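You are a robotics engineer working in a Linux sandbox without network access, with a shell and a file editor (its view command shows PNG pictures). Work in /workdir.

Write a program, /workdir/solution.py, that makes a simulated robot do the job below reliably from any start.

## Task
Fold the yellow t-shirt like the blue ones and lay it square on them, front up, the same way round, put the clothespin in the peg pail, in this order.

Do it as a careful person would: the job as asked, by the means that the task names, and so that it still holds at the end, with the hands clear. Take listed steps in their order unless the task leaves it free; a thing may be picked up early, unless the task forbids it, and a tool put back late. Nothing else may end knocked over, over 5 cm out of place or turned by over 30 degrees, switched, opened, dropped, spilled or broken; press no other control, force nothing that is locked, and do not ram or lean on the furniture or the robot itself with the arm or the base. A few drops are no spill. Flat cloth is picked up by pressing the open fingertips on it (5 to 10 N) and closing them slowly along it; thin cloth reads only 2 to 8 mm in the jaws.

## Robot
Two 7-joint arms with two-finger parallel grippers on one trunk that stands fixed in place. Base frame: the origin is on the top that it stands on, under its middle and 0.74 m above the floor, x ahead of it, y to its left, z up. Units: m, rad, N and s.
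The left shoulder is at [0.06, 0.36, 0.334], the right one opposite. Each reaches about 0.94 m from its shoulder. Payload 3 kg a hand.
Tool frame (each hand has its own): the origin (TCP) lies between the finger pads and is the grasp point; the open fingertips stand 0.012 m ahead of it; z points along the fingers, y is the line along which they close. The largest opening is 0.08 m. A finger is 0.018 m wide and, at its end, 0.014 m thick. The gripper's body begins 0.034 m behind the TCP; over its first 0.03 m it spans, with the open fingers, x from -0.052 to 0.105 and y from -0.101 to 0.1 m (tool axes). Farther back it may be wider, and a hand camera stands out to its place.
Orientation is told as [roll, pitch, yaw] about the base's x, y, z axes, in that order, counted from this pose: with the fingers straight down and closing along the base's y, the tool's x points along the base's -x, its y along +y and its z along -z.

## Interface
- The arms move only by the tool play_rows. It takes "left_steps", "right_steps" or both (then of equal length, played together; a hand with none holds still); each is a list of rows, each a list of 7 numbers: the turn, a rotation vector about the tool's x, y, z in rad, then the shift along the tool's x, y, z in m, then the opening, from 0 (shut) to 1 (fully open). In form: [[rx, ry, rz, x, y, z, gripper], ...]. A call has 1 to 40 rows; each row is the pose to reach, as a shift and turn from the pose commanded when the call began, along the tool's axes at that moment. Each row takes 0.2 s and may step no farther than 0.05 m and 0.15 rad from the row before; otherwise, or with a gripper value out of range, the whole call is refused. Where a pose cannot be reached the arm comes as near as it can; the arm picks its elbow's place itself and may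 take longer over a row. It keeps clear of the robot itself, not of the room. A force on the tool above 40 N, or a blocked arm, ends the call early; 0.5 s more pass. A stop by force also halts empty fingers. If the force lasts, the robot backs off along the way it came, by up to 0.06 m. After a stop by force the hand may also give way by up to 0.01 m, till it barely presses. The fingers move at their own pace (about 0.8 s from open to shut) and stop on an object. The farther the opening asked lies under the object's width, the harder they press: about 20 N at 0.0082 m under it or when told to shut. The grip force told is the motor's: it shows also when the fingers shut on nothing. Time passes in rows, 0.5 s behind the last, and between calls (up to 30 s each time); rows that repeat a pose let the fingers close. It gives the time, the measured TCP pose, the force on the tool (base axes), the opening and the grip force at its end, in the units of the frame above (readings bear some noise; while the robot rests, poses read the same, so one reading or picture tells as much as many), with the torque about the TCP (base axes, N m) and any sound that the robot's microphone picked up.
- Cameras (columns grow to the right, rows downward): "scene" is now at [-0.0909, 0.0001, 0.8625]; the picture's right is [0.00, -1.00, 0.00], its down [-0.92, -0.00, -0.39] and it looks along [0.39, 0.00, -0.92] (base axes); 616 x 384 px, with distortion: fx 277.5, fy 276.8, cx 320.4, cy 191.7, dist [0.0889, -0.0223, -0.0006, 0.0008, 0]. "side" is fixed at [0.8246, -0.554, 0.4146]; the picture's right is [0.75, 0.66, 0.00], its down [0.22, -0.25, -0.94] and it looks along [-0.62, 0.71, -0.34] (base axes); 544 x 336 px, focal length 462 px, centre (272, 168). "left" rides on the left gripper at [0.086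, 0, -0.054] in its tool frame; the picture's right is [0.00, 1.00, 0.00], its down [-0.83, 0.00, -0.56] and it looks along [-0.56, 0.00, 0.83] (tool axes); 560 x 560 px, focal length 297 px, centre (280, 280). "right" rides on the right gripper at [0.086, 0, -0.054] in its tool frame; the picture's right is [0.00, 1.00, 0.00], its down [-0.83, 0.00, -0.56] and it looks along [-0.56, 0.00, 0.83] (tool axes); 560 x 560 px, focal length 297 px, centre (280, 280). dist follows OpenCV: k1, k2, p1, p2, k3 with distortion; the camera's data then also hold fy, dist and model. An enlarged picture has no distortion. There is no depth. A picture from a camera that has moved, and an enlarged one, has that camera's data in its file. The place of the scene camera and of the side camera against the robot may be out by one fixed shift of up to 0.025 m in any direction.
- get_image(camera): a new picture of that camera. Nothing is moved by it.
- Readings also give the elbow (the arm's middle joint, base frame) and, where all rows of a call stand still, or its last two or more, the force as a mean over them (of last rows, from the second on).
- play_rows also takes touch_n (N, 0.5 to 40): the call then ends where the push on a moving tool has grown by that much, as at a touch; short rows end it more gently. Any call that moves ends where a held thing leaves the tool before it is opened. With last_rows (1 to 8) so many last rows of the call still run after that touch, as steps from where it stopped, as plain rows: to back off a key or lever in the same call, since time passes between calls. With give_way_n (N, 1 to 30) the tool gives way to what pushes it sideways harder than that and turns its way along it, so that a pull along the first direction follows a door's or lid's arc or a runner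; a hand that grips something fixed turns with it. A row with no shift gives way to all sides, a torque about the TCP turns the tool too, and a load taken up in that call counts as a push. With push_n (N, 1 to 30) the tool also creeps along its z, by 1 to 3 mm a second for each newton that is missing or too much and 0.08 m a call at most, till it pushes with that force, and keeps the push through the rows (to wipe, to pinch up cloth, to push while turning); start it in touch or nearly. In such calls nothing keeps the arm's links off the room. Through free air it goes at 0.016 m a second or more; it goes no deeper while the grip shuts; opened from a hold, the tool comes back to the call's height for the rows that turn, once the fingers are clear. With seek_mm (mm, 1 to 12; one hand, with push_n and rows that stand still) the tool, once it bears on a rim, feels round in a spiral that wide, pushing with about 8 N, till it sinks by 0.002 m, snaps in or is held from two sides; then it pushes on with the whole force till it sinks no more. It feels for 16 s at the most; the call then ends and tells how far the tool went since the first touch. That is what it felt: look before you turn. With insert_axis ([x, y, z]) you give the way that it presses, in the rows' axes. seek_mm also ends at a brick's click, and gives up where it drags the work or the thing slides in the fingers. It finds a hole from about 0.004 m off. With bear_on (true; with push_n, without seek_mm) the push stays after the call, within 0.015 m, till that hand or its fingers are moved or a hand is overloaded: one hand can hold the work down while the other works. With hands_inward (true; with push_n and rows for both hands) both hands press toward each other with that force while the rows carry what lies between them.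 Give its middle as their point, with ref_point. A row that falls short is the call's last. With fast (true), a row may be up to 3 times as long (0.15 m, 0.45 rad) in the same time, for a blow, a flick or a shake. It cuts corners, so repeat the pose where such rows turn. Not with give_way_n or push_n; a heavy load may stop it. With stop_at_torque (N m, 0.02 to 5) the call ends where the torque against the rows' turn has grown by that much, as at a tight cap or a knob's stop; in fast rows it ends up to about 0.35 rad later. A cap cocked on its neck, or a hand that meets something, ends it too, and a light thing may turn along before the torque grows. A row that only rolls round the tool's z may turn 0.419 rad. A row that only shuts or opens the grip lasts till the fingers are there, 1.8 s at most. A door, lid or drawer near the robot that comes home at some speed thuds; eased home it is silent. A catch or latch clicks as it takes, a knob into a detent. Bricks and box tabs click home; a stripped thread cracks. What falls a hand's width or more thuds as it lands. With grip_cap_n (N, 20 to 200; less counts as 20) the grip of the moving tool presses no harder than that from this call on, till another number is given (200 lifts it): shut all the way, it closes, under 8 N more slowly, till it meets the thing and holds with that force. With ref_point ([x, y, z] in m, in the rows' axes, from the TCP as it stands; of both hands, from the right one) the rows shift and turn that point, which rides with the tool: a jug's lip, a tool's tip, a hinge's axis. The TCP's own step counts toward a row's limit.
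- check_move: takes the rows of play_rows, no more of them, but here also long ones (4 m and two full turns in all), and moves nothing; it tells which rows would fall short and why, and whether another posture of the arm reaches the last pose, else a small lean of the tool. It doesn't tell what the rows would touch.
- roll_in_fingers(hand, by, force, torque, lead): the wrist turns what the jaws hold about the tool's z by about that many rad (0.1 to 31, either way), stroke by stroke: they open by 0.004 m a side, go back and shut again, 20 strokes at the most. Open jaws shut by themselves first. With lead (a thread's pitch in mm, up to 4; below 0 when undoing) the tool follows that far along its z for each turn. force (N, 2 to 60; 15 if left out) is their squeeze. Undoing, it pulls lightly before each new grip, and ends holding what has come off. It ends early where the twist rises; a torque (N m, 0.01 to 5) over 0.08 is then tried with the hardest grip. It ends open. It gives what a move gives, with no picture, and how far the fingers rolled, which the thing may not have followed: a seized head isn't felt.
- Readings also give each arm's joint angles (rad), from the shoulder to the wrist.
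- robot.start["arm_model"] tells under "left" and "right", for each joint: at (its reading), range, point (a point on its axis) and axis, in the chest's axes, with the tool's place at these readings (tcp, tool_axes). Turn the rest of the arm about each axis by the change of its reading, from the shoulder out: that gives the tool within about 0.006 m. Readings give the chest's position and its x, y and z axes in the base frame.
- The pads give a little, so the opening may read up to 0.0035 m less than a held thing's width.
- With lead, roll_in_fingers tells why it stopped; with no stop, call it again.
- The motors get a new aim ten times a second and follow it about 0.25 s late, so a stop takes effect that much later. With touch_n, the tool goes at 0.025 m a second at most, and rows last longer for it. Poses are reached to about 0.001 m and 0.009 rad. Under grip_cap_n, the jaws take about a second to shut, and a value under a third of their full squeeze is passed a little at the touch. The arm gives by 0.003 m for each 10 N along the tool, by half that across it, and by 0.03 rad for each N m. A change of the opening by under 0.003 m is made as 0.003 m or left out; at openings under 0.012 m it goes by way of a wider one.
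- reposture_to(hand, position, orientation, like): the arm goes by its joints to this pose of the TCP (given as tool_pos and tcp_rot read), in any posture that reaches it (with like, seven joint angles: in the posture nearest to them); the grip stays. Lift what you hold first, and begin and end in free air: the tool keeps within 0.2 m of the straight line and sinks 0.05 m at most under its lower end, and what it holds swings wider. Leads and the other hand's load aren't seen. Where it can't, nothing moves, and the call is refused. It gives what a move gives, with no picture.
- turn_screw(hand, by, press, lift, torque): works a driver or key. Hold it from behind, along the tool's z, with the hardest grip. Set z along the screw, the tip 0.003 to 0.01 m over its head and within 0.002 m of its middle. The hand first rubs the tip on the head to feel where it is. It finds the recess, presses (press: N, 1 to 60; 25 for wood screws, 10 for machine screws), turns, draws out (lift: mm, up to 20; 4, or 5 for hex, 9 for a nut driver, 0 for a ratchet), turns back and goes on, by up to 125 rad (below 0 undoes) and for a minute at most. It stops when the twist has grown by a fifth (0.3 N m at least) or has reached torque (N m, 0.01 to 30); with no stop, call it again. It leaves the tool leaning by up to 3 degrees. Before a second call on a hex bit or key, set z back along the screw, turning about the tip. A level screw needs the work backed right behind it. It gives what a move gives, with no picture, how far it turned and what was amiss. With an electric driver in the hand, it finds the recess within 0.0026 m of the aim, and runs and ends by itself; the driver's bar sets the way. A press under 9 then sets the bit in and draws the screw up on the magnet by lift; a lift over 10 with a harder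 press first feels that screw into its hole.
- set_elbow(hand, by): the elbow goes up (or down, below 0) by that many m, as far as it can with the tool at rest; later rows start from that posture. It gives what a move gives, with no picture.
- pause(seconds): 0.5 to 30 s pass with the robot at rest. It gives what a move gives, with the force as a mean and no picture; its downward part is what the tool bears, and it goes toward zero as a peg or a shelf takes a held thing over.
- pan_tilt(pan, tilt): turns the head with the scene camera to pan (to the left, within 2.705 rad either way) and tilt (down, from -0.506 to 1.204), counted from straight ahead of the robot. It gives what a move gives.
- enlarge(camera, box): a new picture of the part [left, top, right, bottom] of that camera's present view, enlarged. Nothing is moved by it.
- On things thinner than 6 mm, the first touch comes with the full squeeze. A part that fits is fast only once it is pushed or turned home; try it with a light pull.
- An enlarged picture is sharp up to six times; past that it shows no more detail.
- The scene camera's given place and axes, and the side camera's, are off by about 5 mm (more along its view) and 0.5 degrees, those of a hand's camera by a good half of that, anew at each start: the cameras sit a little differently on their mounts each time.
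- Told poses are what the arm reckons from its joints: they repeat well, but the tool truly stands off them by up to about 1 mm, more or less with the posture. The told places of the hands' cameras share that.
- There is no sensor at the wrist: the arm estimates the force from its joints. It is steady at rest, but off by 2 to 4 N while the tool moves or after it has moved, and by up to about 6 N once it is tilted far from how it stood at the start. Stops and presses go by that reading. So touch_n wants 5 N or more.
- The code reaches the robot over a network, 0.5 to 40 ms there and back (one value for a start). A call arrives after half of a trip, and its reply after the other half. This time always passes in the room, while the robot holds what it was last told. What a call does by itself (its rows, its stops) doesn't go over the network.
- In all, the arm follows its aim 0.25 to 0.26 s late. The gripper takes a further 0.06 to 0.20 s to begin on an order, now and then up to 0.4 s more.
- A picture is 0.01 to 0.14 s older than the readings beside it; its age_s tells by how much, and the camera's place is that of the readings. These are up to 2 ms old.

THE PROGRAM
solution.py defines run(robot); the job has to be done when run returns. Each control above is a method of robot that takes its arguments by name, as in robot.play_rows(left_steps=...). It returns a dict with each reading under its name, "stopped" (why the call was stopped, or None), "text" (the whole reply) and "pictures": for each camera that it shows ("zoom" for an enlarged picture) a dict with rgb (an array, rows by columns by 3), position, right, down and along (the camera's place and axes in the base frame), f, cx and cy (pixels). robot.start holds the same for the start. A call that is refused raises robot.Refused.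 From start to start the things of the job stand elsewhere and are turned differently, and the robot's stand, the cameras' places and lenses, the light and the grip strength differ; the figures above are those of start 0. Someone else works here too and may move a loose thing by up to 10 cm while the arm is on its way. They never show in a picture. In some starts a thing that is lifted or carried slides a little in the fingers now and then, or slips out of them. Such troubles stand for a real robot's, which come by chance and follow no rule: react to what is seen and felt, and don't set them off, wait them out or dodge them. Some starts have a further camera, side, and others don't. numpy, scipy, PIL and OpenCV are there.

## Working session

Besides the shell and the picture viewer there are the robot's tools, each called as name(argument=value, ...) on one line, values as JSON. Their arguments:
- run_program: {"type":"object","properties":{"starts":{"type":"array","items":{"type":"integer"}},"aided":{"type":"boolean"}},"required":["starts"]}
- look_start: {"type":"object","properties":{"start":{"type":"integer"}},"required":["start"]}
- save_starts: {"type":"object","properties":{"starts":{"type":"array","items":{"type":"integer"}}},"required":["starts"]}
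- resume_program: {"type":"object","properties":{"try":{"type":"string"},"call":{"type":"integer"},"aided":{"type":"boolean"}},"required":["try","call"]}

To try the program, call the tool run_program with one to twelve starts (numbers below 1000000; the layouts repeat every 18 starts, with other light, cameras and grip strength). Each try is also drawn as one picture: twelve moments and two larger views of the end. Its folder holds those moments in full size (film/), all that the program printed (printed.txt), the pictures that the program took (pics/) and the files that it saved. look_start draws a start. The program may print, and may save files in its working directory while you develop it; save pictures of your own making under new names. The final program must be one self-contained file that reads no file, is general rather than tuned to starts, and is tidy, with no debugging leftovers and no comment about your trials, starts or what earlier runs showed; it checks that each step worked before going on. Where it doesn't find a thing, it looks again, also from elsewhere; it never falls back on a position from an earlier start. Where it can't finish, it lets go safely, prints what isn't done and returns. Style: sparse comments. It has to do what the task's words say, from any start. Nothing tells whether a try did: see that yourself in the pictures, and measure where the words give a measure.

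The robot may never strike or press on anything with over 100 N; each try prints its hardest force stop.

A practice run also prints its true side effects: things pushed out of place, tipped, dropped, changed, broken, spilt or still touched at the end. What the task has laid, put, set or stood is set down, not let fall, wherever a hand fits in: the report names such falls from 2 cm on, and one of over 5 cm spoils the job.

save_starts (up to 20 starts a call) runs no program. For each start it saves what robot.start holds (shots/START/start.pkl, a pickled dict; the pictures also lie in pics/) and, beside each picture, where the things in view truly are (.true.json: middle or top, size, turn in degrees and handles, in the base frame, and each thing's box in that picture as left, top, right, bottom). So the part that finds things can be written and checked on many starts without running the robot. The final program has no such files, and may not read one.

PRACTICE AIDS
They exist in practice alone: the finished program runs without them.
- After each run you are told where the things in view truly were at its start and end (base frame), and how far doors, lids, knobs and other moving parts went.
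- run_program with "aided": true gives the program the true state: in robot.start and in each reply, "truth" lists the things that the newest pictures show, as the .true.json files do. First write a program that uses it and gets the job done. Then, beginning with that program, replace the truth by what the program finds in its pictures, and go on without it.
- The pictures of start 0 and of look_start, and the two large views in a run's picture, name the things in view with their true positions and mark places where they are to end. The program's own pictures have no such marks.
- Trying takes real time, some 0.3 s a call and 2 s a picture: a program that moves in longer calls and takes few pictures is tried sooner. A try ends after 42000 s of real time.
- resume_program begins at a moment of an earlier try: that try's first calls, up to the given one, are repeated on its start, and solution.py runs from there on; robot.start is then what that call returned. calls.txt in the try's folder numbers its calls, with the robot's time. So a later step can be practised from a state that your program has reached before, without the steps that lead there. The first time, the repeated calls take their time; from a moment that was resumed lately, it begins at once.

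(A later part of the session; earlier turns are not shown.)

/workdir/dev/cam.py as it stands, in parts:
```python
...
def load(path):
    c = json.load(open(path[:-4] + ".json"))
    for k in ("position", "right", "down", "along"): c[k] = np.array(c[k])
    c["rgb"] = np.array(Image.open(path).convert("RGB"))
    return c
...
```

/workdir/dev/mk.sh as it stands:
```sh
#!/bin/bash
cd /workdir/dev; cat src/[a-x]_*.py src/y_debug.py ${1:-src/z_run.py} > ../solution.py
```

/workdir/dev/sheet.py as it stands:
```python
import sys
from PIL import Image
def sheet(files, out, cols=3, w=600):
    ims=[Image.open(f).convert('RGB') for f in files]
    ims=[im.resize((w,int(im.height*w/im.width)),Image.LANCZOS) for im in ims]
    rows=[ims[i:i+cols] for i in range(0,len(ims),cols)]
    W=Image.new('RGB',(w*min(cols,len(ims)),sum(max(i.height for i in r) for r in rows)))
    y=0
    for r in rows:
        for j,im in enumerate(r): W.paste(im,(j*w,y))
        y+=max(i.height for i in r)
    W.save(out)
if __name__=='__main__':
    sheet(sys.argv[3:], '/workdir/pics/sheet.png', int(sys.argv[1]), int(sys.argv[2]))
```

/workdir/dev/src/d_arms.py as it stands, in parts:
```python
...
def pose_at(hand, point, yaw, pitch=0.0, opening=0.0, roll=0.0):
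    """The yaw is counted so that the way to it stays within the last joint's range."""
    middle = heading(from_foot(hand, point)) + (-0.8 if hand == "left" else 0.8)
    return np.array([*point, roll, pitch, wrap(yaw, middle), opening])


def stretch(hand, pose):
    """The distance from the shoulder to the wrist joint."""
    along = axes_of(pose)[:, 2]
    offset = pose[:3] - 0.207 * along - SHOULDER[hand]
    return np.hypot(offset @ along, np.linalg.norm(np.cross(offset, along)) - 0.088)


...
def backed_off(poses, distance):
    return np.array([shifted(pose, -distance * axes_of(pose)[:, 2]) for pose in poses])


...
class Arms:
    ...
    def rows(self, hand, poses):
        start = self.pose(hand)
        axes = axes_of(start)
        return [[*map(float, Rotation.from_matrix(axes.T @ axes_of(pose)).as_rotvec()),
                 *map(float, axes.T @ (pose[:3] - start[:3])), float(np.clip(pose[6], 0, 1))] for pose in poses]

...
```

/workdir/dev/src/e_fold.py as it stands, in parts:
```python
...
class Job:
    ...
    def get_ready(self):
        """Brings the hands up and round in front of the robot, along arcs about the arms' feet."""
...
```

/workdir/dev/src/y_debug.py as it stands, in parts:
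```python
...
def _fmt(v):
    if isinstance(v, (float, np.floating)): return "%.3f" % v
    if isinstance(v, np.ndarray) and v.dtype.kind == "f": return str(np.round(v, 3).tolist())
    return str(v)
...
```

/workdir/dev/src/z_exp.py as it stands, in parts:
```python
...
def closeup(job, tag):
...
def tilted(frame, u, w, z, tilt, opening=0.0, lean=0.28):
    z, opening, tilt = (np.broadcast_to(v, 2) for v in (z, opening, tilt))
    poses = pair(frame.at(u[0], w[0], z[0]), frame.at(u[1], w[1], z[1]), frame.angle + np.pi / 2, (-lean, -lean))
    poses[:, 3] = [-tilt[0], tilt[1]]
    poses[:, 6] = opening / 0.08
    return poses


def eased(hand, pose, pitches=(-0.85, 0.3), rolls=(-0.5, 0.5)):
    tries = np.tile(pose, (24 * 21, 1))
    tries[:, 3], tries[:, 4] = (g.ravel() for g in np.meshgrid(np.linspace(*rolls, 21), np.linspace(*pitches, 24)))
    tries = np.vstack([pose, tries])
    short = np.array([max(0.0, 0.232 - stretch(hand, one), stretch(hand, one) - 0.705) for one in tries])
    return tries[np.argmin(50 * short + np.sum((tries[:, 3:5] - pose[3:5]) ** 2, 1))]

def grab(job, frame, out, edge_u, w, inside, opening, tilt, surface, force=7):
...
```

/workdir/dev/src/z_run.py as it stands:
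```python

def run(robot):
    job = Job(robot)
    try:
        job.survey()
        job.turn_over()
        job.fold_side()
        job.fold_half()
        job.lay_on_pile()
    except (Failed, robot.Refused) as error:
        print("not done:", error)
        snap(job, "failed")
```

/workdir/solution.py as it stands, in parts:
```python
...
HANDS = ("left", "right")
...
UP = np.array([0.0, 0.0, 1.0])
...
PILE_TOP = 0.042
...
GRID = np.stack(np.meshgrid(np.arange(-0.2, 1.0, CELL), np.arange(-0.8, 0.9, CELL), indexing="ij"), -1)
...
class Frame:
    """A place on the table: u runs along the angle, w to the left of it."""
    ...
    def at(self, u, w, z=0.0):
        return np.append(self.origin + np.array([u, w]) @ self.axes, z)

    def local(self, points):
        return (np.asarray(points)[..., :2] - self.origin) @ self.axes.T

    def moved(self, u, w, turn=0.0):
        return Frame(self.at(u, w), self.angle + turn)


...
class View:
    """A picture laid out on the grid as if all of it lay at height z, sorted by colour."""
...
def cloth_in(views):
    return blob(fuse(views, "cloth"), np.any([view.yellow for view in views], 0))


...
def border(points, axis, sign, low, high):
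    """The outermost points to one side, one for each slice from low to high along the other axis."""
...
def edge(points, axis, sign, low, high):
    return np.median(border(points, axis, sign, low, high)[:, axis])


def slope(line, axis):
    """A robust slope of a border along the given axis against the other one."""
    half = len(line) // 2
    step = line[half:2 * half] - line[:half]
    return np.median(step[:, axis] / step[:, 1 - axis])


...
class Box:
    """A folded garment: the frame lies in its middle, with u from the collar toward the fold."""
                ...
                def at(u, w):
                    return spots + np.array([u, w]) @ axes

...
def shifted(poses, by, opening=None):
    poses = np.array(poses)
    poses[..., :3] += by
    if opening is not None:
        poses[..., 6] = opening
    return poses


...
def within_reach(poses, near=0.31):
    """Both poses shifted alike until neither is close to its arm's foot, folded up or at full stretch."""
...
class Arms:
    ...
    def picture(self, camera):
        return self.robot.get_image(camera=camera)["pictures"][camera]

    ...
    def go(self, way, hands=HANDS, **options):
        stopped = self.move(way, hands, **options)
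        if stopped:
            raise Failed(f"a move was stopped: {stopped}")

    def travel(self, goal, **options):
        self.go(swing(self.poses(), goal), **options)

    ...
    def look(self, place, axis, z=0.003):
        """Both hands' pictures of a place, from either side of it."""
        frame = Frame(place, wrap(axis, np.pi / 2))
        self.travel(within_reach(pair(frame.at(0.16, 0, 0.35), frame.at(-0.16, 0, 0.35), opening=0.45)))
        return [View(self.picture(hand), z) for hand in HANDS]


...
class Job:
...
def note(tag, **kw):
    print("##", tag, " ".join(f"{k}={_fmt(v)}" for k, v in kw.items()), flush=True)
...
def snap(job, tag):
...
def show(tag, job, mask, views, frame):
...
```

View /workdir/pics/sheet.png

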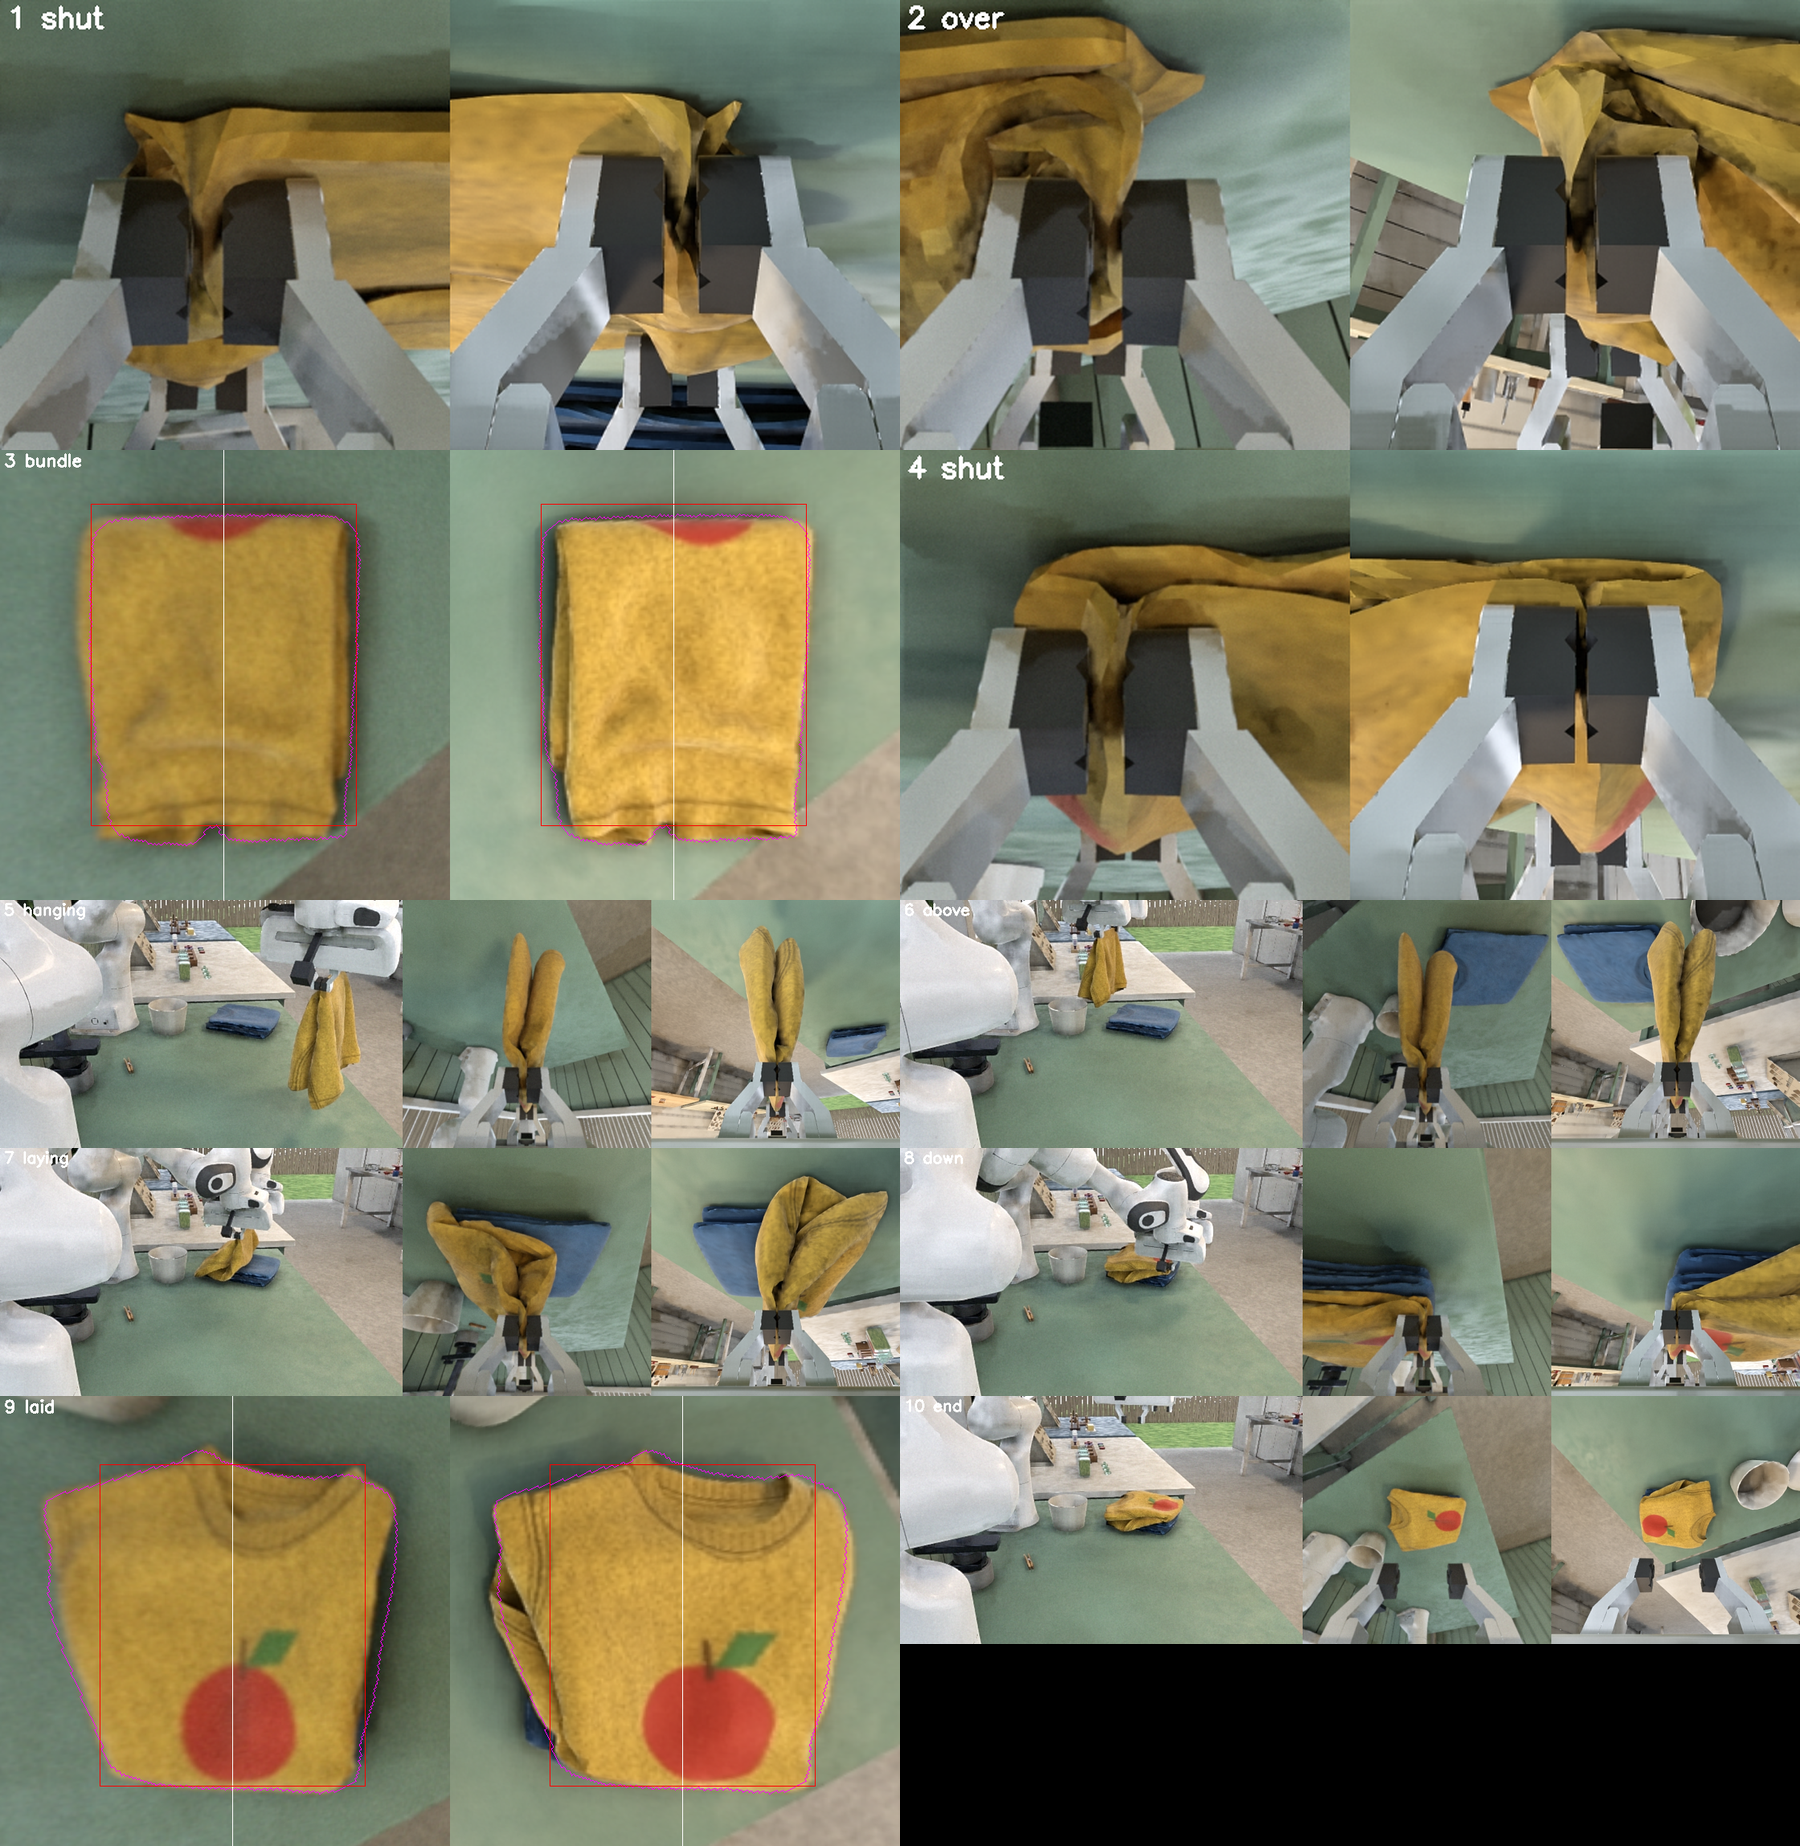

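```bash
cd /workdir/dev; python3 - <<'E'
import json,glob,numpy as np
for s in range(18):
    th=[]
    for f in glob.glob(f'../shots/{s}/pics/*.true.json'): th+=json.load(open(f))['things']
    blue=[t for t in th if 'blue' in t['name']]; top=max(blue,key=lambda t:t['centre'][2]); low=min(blue,key=lambda t:t['centre'][2])
    pail=[t for t in th if 'pail' in t['name']]
    a=np.radians(top['yaw']-90); c=np.array(top['centre'][:2]); ax=np.array([[np.cos(a),np.sin(a)],[-np.sin(a),np.cos(a)]])
    P=lambda u,w:c+np.array([u,w])@ax
    d=lambda p,y:np.linalg.norm(p-[0.06,y])
    print(s,c.round(2),round(np.degrees(a)),'pail',(ax@(np.array(pail[0]['centre'][:2])-c)).round(2) if pail else None,'low',(ax@(np.array(low['centre'][:2])-c)).round(3),round(low['yaw']-top['yaw']),
      'R %.2f %.2f L %.2f %.2f'%(d(P(-0.07,-0.07),-0.36),d(P(0.12,-0.07),-0.36),d(P(-0.07,0.07),0.36),d(P(0.12,0.07),0.36)))
print(top)
E
python3 - <<'E'
s=open('/workdir/dev/src/z_exp.py').read()
head=s[:s.index('VAR = {')]
body='''
def wipe(arms, outward, stages):
    poses, outward = arms.poses(), np.append(outward, 0)
    arms.go([shifted(poses, ahead * outward + up * UP, opening / 0.08) for ahead, up, opening in stages], step=0.02)

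VAR = {
 54.2: dict(strip=([0.604, 0.176], -134.1), pile=([0.66, 0.335], 328.9)),
 60.7: dict(strip=([0.612, -0.206], 139.1), pile=([0.48, 0.317], 332)),
}
def run(robot):
    sys.stdout = open("log.txt", "w", 1)
    job = Job(robot); arms = job.arms
    arms.opening = {h: 0.45 for h in HANDS}
    v = VAR[min(VAR, key=lambda t: abs(t - robot.start["time"]))]
    strip, length = Frame(v["strip"][0], np.radians(v["strip"][1])), 0.435
    try:
        views = [View(arms.picture(h), 0.005) for h in HANDS]
        mask = cloth_in(views)
        frame = strip.moved(length / 2, 0, np.pi)
        for _ in range(2):
            sides = [border(frame.local(GRID[mask]), 1, sign, -0.18, 0.18) for sign in (1, -1)]
            frame = frame.moved(0, np.mean([np.median(side[:, 1]) for side in sides]), np.mean([slope(side, 1) for side in sides]))
        points = frame.local(GRID[mask])
        w = np.array([edge(points, 1, sign, 0.15, 0.19) - sign * 0.02 for sign in (1, -1)])
        w = w.mean() + np.array([1, -1]) * max(0.07, (w[0] - w[1]) / 2)
        top = np.array([edge(points, 0, 1, one - 0.01, one + 0.01) for one in w])
        hem = np.array([edge(points, 0, -1, one - 0.01, one + 0.01) for one in w])
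        note("half", w=w, top=top, hem=hem)
        start = grab(job, frame, 1, top, w, [0.008] * 2, [0.032] * 2, [0.1] * 2, [0.003] * 2)
        goal = hem + 0.028
        way = []
        for turn in np.linspace(0, np.pi, 11)[1:]:
            share = (1 - np.cos(turn)) / 2
            z = 0.018 + 0.3 * (start - goal).mean() * np.sin(turn) + 0.012 * share
            way.append(tilted(frame, start + share * (goal - start), w, z, 0.1 * (1 - share)))
        way[3:-1] = [within_reach(poses, 0) for poses in way[3:-1]]
        arms.go(way, step=0.035); closeup(job, "over")
        wipe(arms, -frame.axes[0], [(0, 0, 0.013), (0.02, 0, 0.013)]); closeup(job, "wipe")
        wipe(arms, -frame.axes[0], [(0.03, 0, 0.013), (0.035, 0.03, 0.013)]); closeup(job, "wiped")
        arms.go([within_reach(shifted(arms.poses(), 0.05 * UP), 0)])
        bframe = frame.moved(hem.mean() / 2, 0)
        views = arms.look(bframe.origin, bframe.angle + np.pi / 2, 0.01)
        bundle = Box(cloth_in(views), bframe.angle)
        show("bundle", job, bundle.mask, views, bundle.frame)
        w = np.array([1, -1]) * max(0.07, bundle.width / 2 - 0.022)
        hem_u = bundle.frame.local(frame.at(hem.mean(), 0))[0]
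        near = np.array([edge(bundle.points, 0, -1, one - 0.01, one + 0.01) for one in w])
        note("bundle", length=bundle.length, width=bundle.width, hem_u=hem_u, edge=near)
        u = grab(job, bundle.frame, -1, np.full(2, max(hem_u, near.mean())), w, [0.0] * 2, [0.06] * 2, [0.1] * 2, [0.008] * 2)
        arms.go([tilted(bundle.frame, u + 0.025, w, 0.07, 0)], step=0.03); snap(job, "peel")
        hang = bundle.length / 2 - u[0] - 0.03
        arms.go([within_reach(tilted(bundle.frame, u + 0.12, w, 0.19, 0)), within_reach(tilted(bundle.frame, u + 0.15, w, 0.29, 0))], step=0.035)
        pile = Frame(v["pile"][0], np.radians(v["pile"][1]))
        def over(at, height):
            poses = tilted(pile, [at, at], w, PILE_TOP + 0.012 + height, 0)
            return np.array([eased(h, p, (-0.85, -0.28)) for h, p in zip(HANDS, poses)])
        far = bundle.length / 2
        arms.travel(over(far, hang + 0.05), step=0.04); snap(job, "above")
        arms.go([over(far, hang + 0.01), over(far - 0.04, hang - 0.025), over(far - hang + 0.075, 0.085)], step=0.025); snap(job, "laying")
        arms.go([over(far - hang, 0.016)], step=0.025); closeup(job, "down")
        wipe(arms, -pile.axes[0], [(0, 0, 0.016), (0.01, 0, 0.03), (0.02, 0, 0.05)]); closeup(job, "opened")
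        wipe(arms, -pile.axes[0], [(0.04, 0.004, 0.05), (0.045, 0.03, 0.05)]); closeup(job, "wiped")
        arms.go([within_reach(shifted(arms.poses(), 0.05 * UP), 0)])
        views = arms.look(pile.origin, pile.angle + np.pi / 2, PILE_TOP + 0.012)
        laid = Box(cloth_in(views), pile.angle)
        show("laid", job, laid.mask, views, pile)
        note("laid", length=laid.length, width=laid.width, off=pile.local(laid.frame.origin), turn=np.degrees(laid.frame.angle - pile.angle))
        snap(job, "end")
    except (Failed, robot.Refused) as error:
        print("not done:", error)
        snap(job, "failed")
'''
open('/workdir/dev/src/z_exp.py','w').write(head+body)
E
./mk.sh src/z_exp.py; python3 -m py_compile ../solution.py
```

```text
0 [0.49 0.24] -4 pail [-0.29 -0.04] low [-0.01  0.  ] -3 R 0.65 0.76 L 0.37 0.56
1 [0.48 0.23] 12 pail [-0.25  0.09] low [-0.012 -0.01 ] -3 R 0.63 0.78 L 0.35 0.53
2 [0.66 0.34] -31 pail [-0.25  0.07] low [-0.013 -0.01 ] -3 R 0.84 0.88 L 0.58 0.74
3 [0.52 0.28] -9 pail [-0.27  0.02] low [-0.011  0.002] -2 R 0.69 0.79 L 0.40 0.59
4 [0.49 0.42] 9 pail [-0.26 -0.07] low [-0.013 -0.009] -3 R 0.79 0.92 L 0.37 0.56
5 [0.5  0.32] -14 pail [-0.26 -0.13] low [-0.009 -0.002] -2 R 0.72 0.79 L 0.39 0.57
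6 [0.44 0.29] 0 pail [-0.25 -0.05] low [-0.01  -0.003] -2 R 0.66 0.77 L 0.32 0.51
7 [0.7  0.37] -33 pail [-0.33 -0.03] low [-0.013 -0.01 ] -3 R 0.89 0.93 L 0.63 0.78
8 [0.48 0.32] -28 pail [-0.21 -0.13] low [-0.006 -0.008] -3 R 0.73 0.75 L 0.39 0.56
9 [0.5  0.29] 10 pail [-0.31  0.  ] low [-0.013 -0.01 ] -2 R 0.69 0.83 L 0.36 0.55
10 [0.6  0.41] -60 pail [-0.26 -0.08] low [-0.01  -0.003] -2 R 0.92 0.84 L 0.59 0.67
11 [0.68 0.4 ] -23 pail [-0.24  0.07] low [0. 0.] 0 R 0.90 0.96 L 0.60 0.76
12 [0.49 0.34] -11 pail [-0.25 -0.08] low [-0.01  0.  ] -3 R 0.74 0.81 L 0.38 0.56
13 [0.67 0.32] -61 pail [-0.27 -0.11] low [0. 0.] 0 R 0.88 0.81 L 0.64 0.74
14 [0.49 0.25] 3 pail [-0.24  0.08] low [-0.011 -0.004] -3 R 0.65 0.78 L 0.36 0.55
15 [0.67 0.3 ] -50 pail [-0.27 -0.03] low [-0.01   0.001] -2 R 0.84 0.82 L 0.62 0.75
16 [0.71 0.33] -37 pail [-0.29  0.  ] low [-0.013 -0.008] -2 R 0.87 0.90 L 0.64 0.79
17 [0.49 0.22] 10 pail [-0.21  0.2 ] low [-0.013 -0.01 ] -3 R 0.62 0.77 L 0.36 0.54
{'name': 'small folded blue t-shirt', 'centre': [0.491, 0.221, 0.031], 'size': [0.189, 0.229, 0.021], 'yaw': 100.0, 'tilt': 0, 'foot_top_z': [0.021, 0.042], 'box': [267, 169, 377, 204]}
```

resume_program(try="010_start8", call=46, aided=true)

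```text
start 8: the program ran to its end; ended at 120 s after 54 calls; force stops 0; side effects: none; picture: runs/014_start8/film.png
truly, at the start (base frame, m): small yellow t-shirt middle [0.385, -0.174, 0.002], its own corners (two of the hem, then the upper outer ends) [[0.623, -0.331, 0.002], [0.609, 0.002, 0.002], [0.26, 0.073, 0.003], [0.281, -0.431, 0.003]], the middle of its top edge [0.182, -0.183, 0.002], 100% lying open; clothespin middle [0.126, 0.07, 0.005], turned -74.0 degrees; peg pail middle [0.231, 0.306, 0.043], turned -82.0 degrees; small folded blue t-shirt middle [0.48, 0.317, 0.031], turned 62.0 degrees; small folded blue t-shirt middle [0.471, 0.313, 0.01], turned 59.0 degrees
truly, at the end (base frame, m): small yellow t-shirt middle [0.48, 0.317, 0.06], its own corners (two of the hem, then the upper outer ends) [[0.447, 0.319, 0.046], [0.46, 0.332, 0.043], [0.401, 0.279, 0.067], [0.481, 0.358, 0.069]], the middle of its top edge [0.45, 0.328, 0.043], 20% lying open; clothespin middle [0.126, 0.07, 0.005], turned -74.0 degrees; peg pail middle [0.231, 0.306, 0.043], turned -82.0 degrees; small folded blue t-shirt middle [0.48, 0.317, 0.031], turned 62.0 degrees; small folded blue t-shirt middle [0.471, 0.313, 0.01], turned 59.0 degrees
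```

```bash
cd /workdir; r=$(ls -d runs/014*); grep -E -A2 "rows=0|TEXT" $r/log.txt | cut -c1-200 | sed 's/ q \[.*//' ; grep -E "^##|show" $r/log.txt | cut -c1-330;  python3 dev/sheet.py 3 600 $(ls $r/{close,show,snap}_*.png | sort -t_ -k3)
```

```text
t=74.7 wall=384 rows=0 stop=None
    l [0.629, -0.14, 0.018, -0.096, -0.286, -2.264]  F [2.0, 1.0, 6.0] op 0.004
    r [0.538, -0.238, 0.018, 0.101, -0.281, 0.885]  F [-1.0, 0.0, 8.0] op 0.004
--
t=100.4 wall=866 rows=0 stop=None
    l [0.333, 0.11, 0.024, 0.098, -0.277, -2.299]  F [0.0, -2.0, 8.0] op 0.0088
    r [0.242, 0.005, 0.023, -0.099, -0.286, 0.838]  F [1.0, 0.0, 8.0] op 0.0084
## half w=[0.068, -0.072] top=[0.213, 0.205] hem=[-0.231, -0.232]
-- show 5 bundle frame [0.307, 0.038] 318.3 [{'centre': [0.316, 0.031, 0.012], 'corners': [[0.447, 0.034, 0.01], [0.282, 0.17, 0.002], [0.182, 0.043, 0.03], [0.336, -0.099, 0.019]], 'top_z': 0.032, 'lies_open': 0.27, 'neck': [0.23, 0.108, 0.002]}]
## bundle length=0.229 width=0.187 hem_u=-0.059 edge=[-0.114, -0.11]
-- show 13 laid frame [0.48, 0.317] 332.0 [{'centre': [0.48, 0.317, 0.06], 'corners': [[0.597, 0.357, 0.062], [0.472, 0.413, 0.075], [0.371, 0.285, 0.056], [0.516, 0.203, 0.068]], 'top_z': 0.089, 'lies_open': 0.2, 'neck': [0.45, 0.328, 0.043]}]
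## laid length=0.179 width=0.190 off=[0.002, 0.0] turn=-0.357
```

View /workdir/pics/sheet.png

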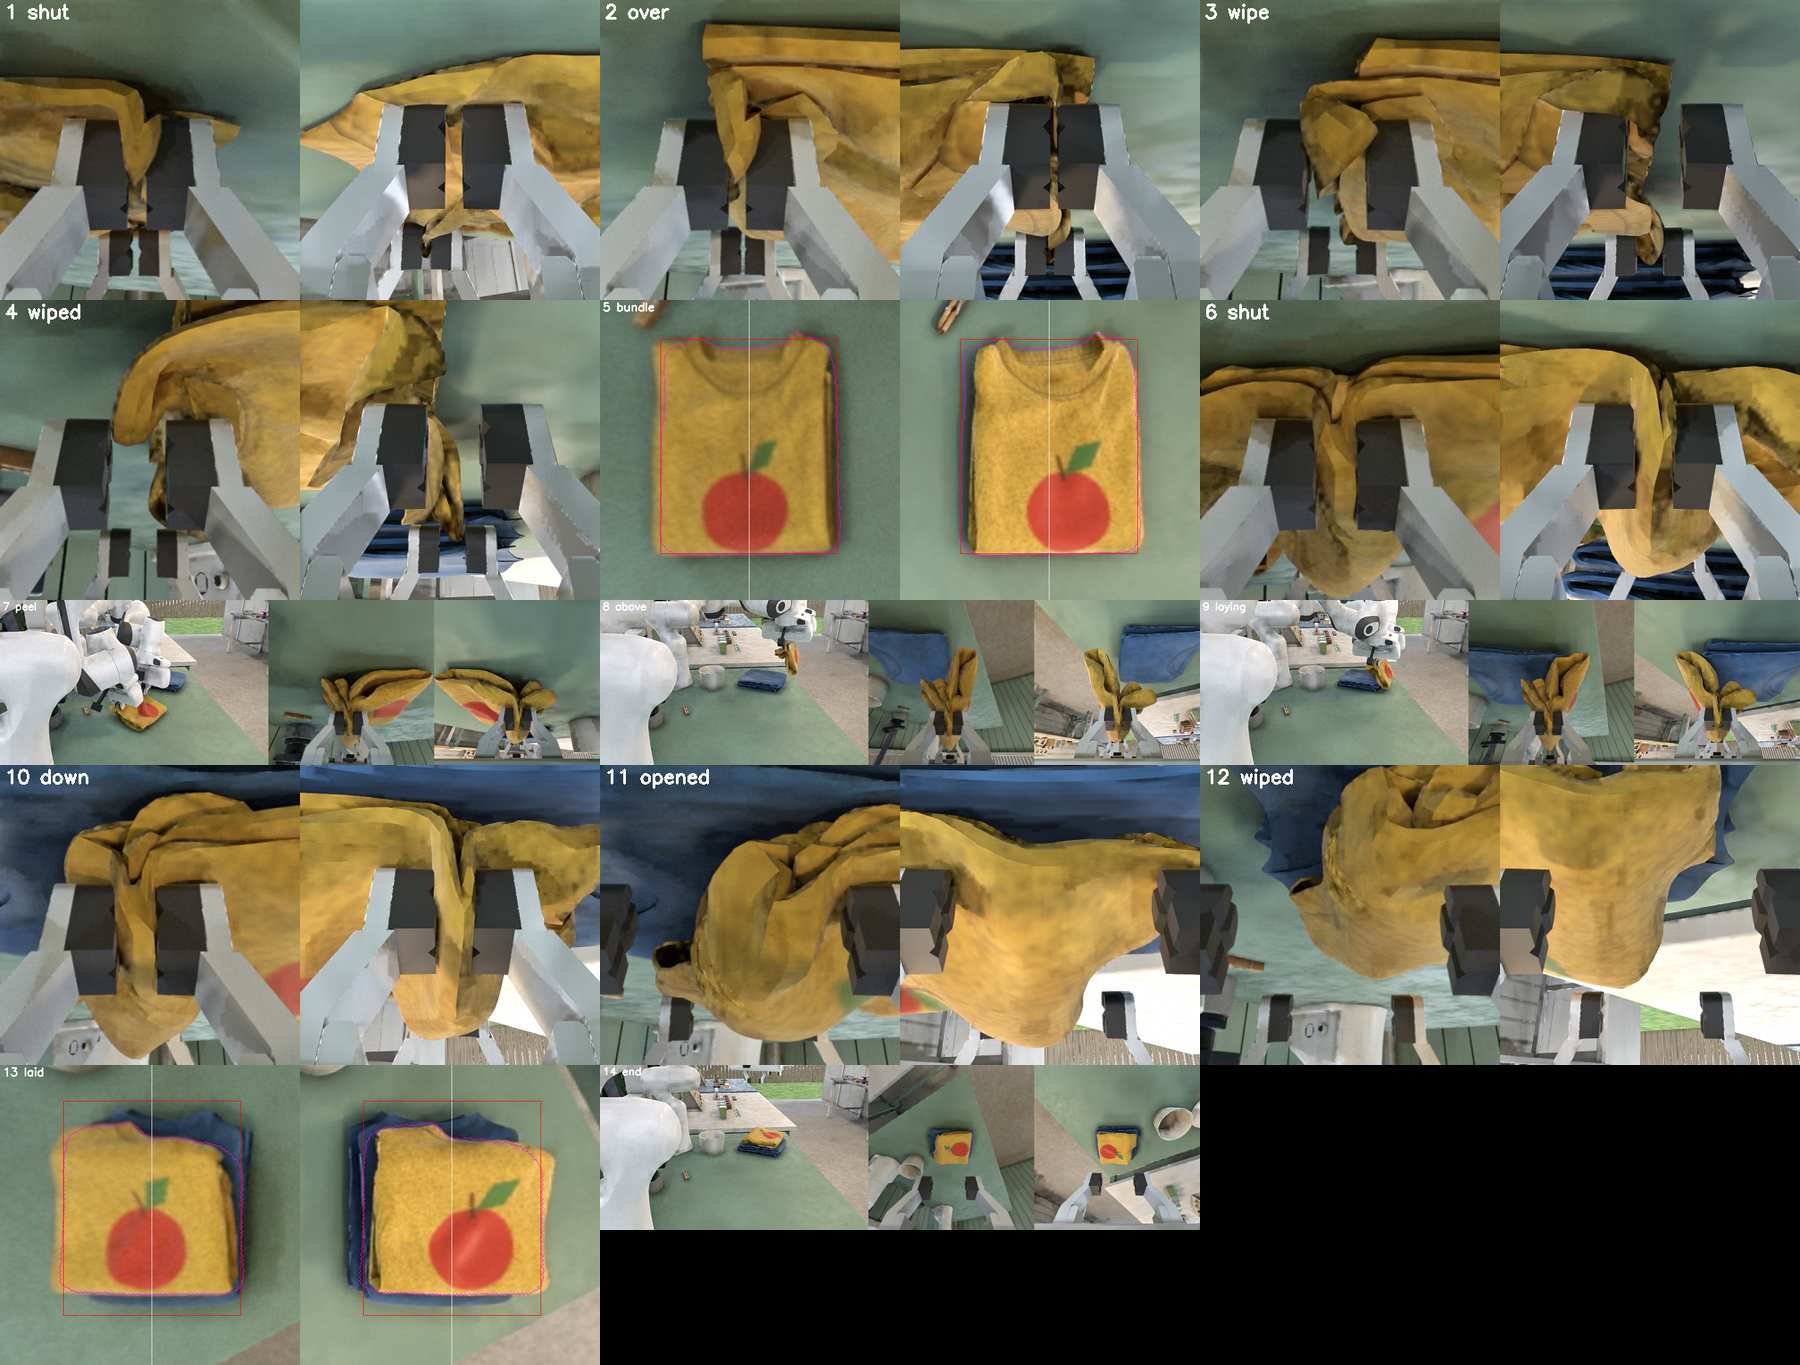

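```bash
cd /workdir/dev; python3 - <<'E'
import json,glob,numpy as np
for s in range(18):
    th=[]
    for f in sorted(glob.glob(f'../shots/{s}/pics/*.true.json')): th+=[dict(t,cam=f.split('_')[-1].split('.')[0]) for t in json.load(open(f))['things']]
    pin=[t for t in th if 'clothespin' in t['name']]; pail=[t for t in th if 'pail' in t['name']]
    if not pin: print(s,'no pin seen', pail[0]['centre']); continue
    p=np.array(pin[0]['centre'][:2]); q=np.array(pail[0]['centre'][:2]); d=p-[0.06,0.36]
    print(s,'pin',p,pin[0]['yaw'],'RL %.3f head %d'%(np.linalg.norm(d),np.degrees(np.arctan2(d[1],d[0]))),'mast %.2f'%np.linalg.norm(p),'pail',q,'RL %.2f RR %.2f'%(np.linalg.norm(q-[0.06,0.36]),np.linalg.norm(q-[0.06,-0.36])),'pin-pail %.2f'%np.linalg.norm(p-q),[t['cam'] for t in pin])
print(pin[0],pail[0])
import pickle
st=pickle.load(open('../shots/0/start.pkl','rb')); print(st.keys()); print(st['arm_model']['left'])
E
python3 sheet.py 3 616 ../shots/{0,3,17,4,7,10}/pics/*scene.png
```

```text
0 pin [0.006 0.215] -131.0 RL 0.155 head -110 mast 0.22 pail [0.199 0.224] RL 0.19 RR 0.60 pin-pail 0.19 ['left', 'right', 'scene', 'side']
1 pin [0.085 0.127] -64.0 RL 0.234 head -83 mast 0.15 pail [0.218 0.263] RL 0.19 RR 0.64 pin-pail 0.19 ['left', 'right', 'scene', 'side']
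2 pin [0.26  0.461] 21.0 RL 0.224 head 26 mast 0.53 pail [0.48  0.533] RL 0.45 RR 0.99 pin-pail 0.23 ['left', 'right', 'scene', 'side']
3 pin [0.002 0.194] 46.0 RL 0.176 head -109 mast 0.19 pail [0.248 0.344] RL 0.19 RR 0.73 pin-pail 0.29 ['left', 'right', 'scene', 'side']
4 pin [0.031 0.178] -93.0 RL 0.184 head -99 mast 0.18 pail [0.252 0.304] RL 0.20 RR 0.69 pin-pail 0.25 ['left', 'right', 'scene', 'side']
5 pin [0.077 0.225] 90.0 RL 0.136 head -82 mast 0.24 pail [0.209 0.248] RL 0.19 RR 0.63 pin-pail 0.13 ['left', 'right', 'scene', 'side']
6 pin [0.171 0.106] -157.0 RL 0.277 head -66 mast 0.20 pail [0.197 0.24 ] RL 0.18 RR 0.62 pin-pail 0.14 ['left', 'right', 'scene', 'side']
7 pin [0.219 0.595] 127.0 RL 0.284 head 55 mast 0.63 pail [0.41  0.525] RL 0.39 RR 0.95 pin-pail 0.20 ['left', 'right', 'scene', 'side']
8 pin [0.126 0.07 ] -74.0 RL 0.297 head -77 mast 0.14 pail [0.231 0.306] RL 0.18 RR 0.69 pin-pail 0.26 ['left', 'right', 'scene', 'side']
9 pin [0.152 0.052] 74.0 RL 0.321 head -73 mast 0.16 pail [0.195 0.238] RL 0.18 RR 0.61 pin-pail 0.19 ['left', 'right', 'scene', 'side']
10 pin [0.298 0.483] -27.0 RL 0.268 head 27 mast 0.57 pail [0.406 0.596] RL 0.42 RR 1.02 pin-pail 0.16 ['left', 'right', 'scene', 'side']
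11 pin [0.28 0.48] 73.0 RL 0.251 head 28 mast 0.56 pail [0.493 0.562] RL 0.48 RR 1.02 pin-pail 0.23 ['left', 'right', 'scene', 'side']
12 pin [0.074 0.193] -140.0 RL 0.168 head -85 mast 0.21 pail [0.232 0.315] RL 0.18 RR 0.70 pin-pail 0.20 ['left', 'right', 'scene', 'side']
13 pin [0.273 0.488] 107.0 RL 0.249 head 31 mast 0.56 pail [0.449 0.504] RL 0.41 RR 0.95 pin-pail 0.18 ['left', 'right', 'scene', 'side']
14 pin [0.197 0.093] -135.0 RL 0.300 head -62 mast 0.22 pail [0.249 0.316] RL 0.19 RR 0.70 pin-pail 0.23 ['left', 'right', 'scene', 'side']
15 pin [0.335 0.507] 33.0 RL 0.312 head 28 mast 0.61 pail [0.478 0.486] RL 0.44 RR 0.94 pin-pail 0.14 ['left', 'right', 'scene', 'side']
16 pin [0.202 0.533] -102.0 RL 0.224 head 50 mast 0.57 pail [0.479 0.499] RL 0.44 RR 0.96 pin-pail 0.28 ['left', 'right', 'scene', 'side']
17 pin [0.01  0.203] -32.0 RL 0.165 head -107 mast 0.20 pail [0.247 0.377] RL 0.19 RR 0.76 pin-pail 0.29 ['left', 'right', 'scene', 'side']
{'name': 'clothespin', 'centre': [0.01, 0.203, 0.005], 'size': [0.072, 0.012, 0.01], 'yaw': -32.0, 'tilt': 0, 'foot_top_z': [0.0, 0.01], 'cam': 'left'} {'name': 'peg pail', 'centre': [0.247, 0.377, 0.043], 'size': [0.124, 0.118, 0.085], 'yaw': 103.0, 'tilt': 0, 'foot_top_z': [0.0, 0.085], 'cam': 'left'}
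dict_keys(['stopped', 'text', 'time', 'left_tool_pos', 'left_tcp_rot', 'left_contact_force', 'left_wrist_torque', 'left_opening', 'left_grasp_force', 'left_joint angles', 'left_elbow', 'right_tool_pos', 'right_tcp_rot', 'right_contact_force', 'right_wrist_torque', 'right_opening', 'right_grasp_force', 'right_joint angles', 'right_elbow', 'chest position', 'chest axes', 'head pan, tilt', 'pictures', 'arm_model'])
{'at': [0.08116, -0.27698, 0.07487, 2.40786, 0.02356, 1.01037, 0.14067], 'range': [[-2.86234, 2.86234], [-1.72788, 1.72788], [-2.86234, 2.86234], [0.10472, 3.03687], [-2.86234, 2.86234], [-0.57596, 3.12414], [-3.64774, 2.07694]], 'point': [[0.06, 0.36, 0.0], [0.06, 0.36, 0.0], [-0.0261, 0.367, 0.304], [0.0523, 0.3544, 0.3265], [0.4174, 0.3008, 0.1921], [0.4174, 0.3008, 0.1921], [0.5045, 0.2885, 0.0851]], 'axis': [[0.0, 0.0, -1.0], [0.0811, 0.9967, 0.0], [0.2725, -0.0222, -0.9619], [0.1526, 0.9881, 0.0205], [-0.8385, 0.1185, 0.5318], [0.1402, 0.9901, 0.0005], [0.0003, -0.0005, 1.0]], 'slides': [False, False, False, False, False, False, False], 'tcp': [0.5045, 0.2886, -0.0149], 'tool_axes': [[-1.0, 0.0, 0.0003], [0.0, 1.0, 0.0005], [-0.0003, 0.0005, -1.0]]}
```

View /workdir/pics/sheet.png

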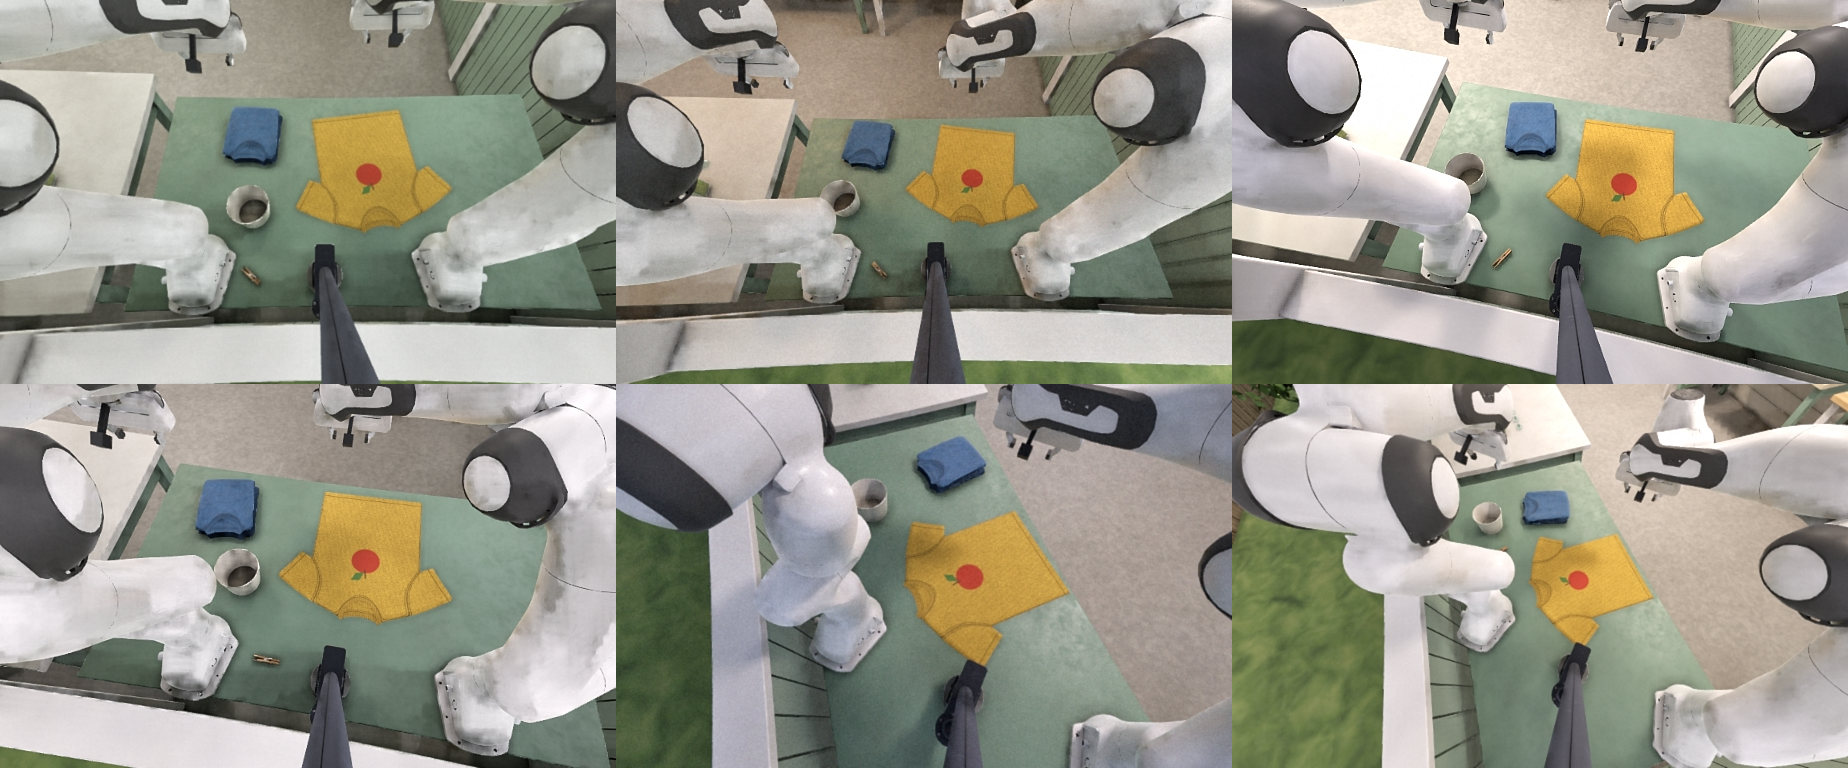

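```bash
cd /workdir/dev; cat > src/z_pin0.py <<'E'

import sys
def run(robot):
    sys.stdout = open("log.txt", "w", 1)
    job = Job(robot); arms = job.arms
    tr = robot.start["truth"]
    pin = [t for t in tr if "clothespin" in t["name"]][0]; pail = [t for t in tr if "pail" in t["name"]][0]
    job.get_ready()
    p = np.array([*pin["centre"][:2], 0.016]); a = np.radians(pin["yaw"])
    A = p[1] < 0.36
    hand = "right" if A else "left"
    if A: arms.go([[pose_at("left", np.array([0.55, 0.5, 0.4]), 0, 0, 0.4), pose_at("right", np.array([0.33, 0.03, 0.25]), 1.0, 0, 0.4)]])
    else: arms.go([[pose_at("left", np.array([0.45, 0.45, 0.25]), 0, 0, 0.4), pose_at("right", np.array([0.45, -0.3, 0.35]), 0, 0, 0.4)]])
    print("pin", pin["centre"], pin["yaw"], "pail", pail["centre"])
    for flip in (0, np.pi):
        for pitch in (-0.3, 0, 0.3, 0.6, 0.8):
            pose = pose_at(hand, p, a + flip, pitch, 0.4)
            way = [shifted(pose, 0.12 * UP + [0.1, 0, 0]), shifted(pose, 0.06 * UP), pose]
            start = arms.pose(hand)
            way = [start + s * (way[0] - start) for s in (0.25, 0.5, 0.75)] + way
            try: r = robot.check_move(**{hand + "_steps": arms.rows(hand, way)})["text"]
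            except robot.Refused as e: r = "REFUSED " + str(e)
            print("yaw %.2f pitch %.1f wrist %s st %.3f" % (pose[5], pitch, _fmt(backed_off([pose], 0.207)[0, :3]), stretch(hand, pose)), r.replace("\n", " | ")[:330])
    for yaw in np.arange(-1, 3.2, 1.0):
        pose = pose_at(hand, np.array([*pail["centre"][:2], 0.05]), yaw, 0, 0.4)
        start = arms.pose(hand)
        way = [start + s * (shifted(pose, 0.12 * UP) - start) for s in (0.25, 0.5, 0.75, 1)] + [pose]
        print("pail yaw %.2f" % pose[5], robot.check_move(**{hand + "_steps": arms.rows(hand, way)})["text"].replace("\n", " | ")[:230])
    cv2.imwrite("zoom.png", arms.picture("side")["rgb"][..., ::-1])
E
./mk.sh src/z_pin0.py
```

```text
(no output)
```

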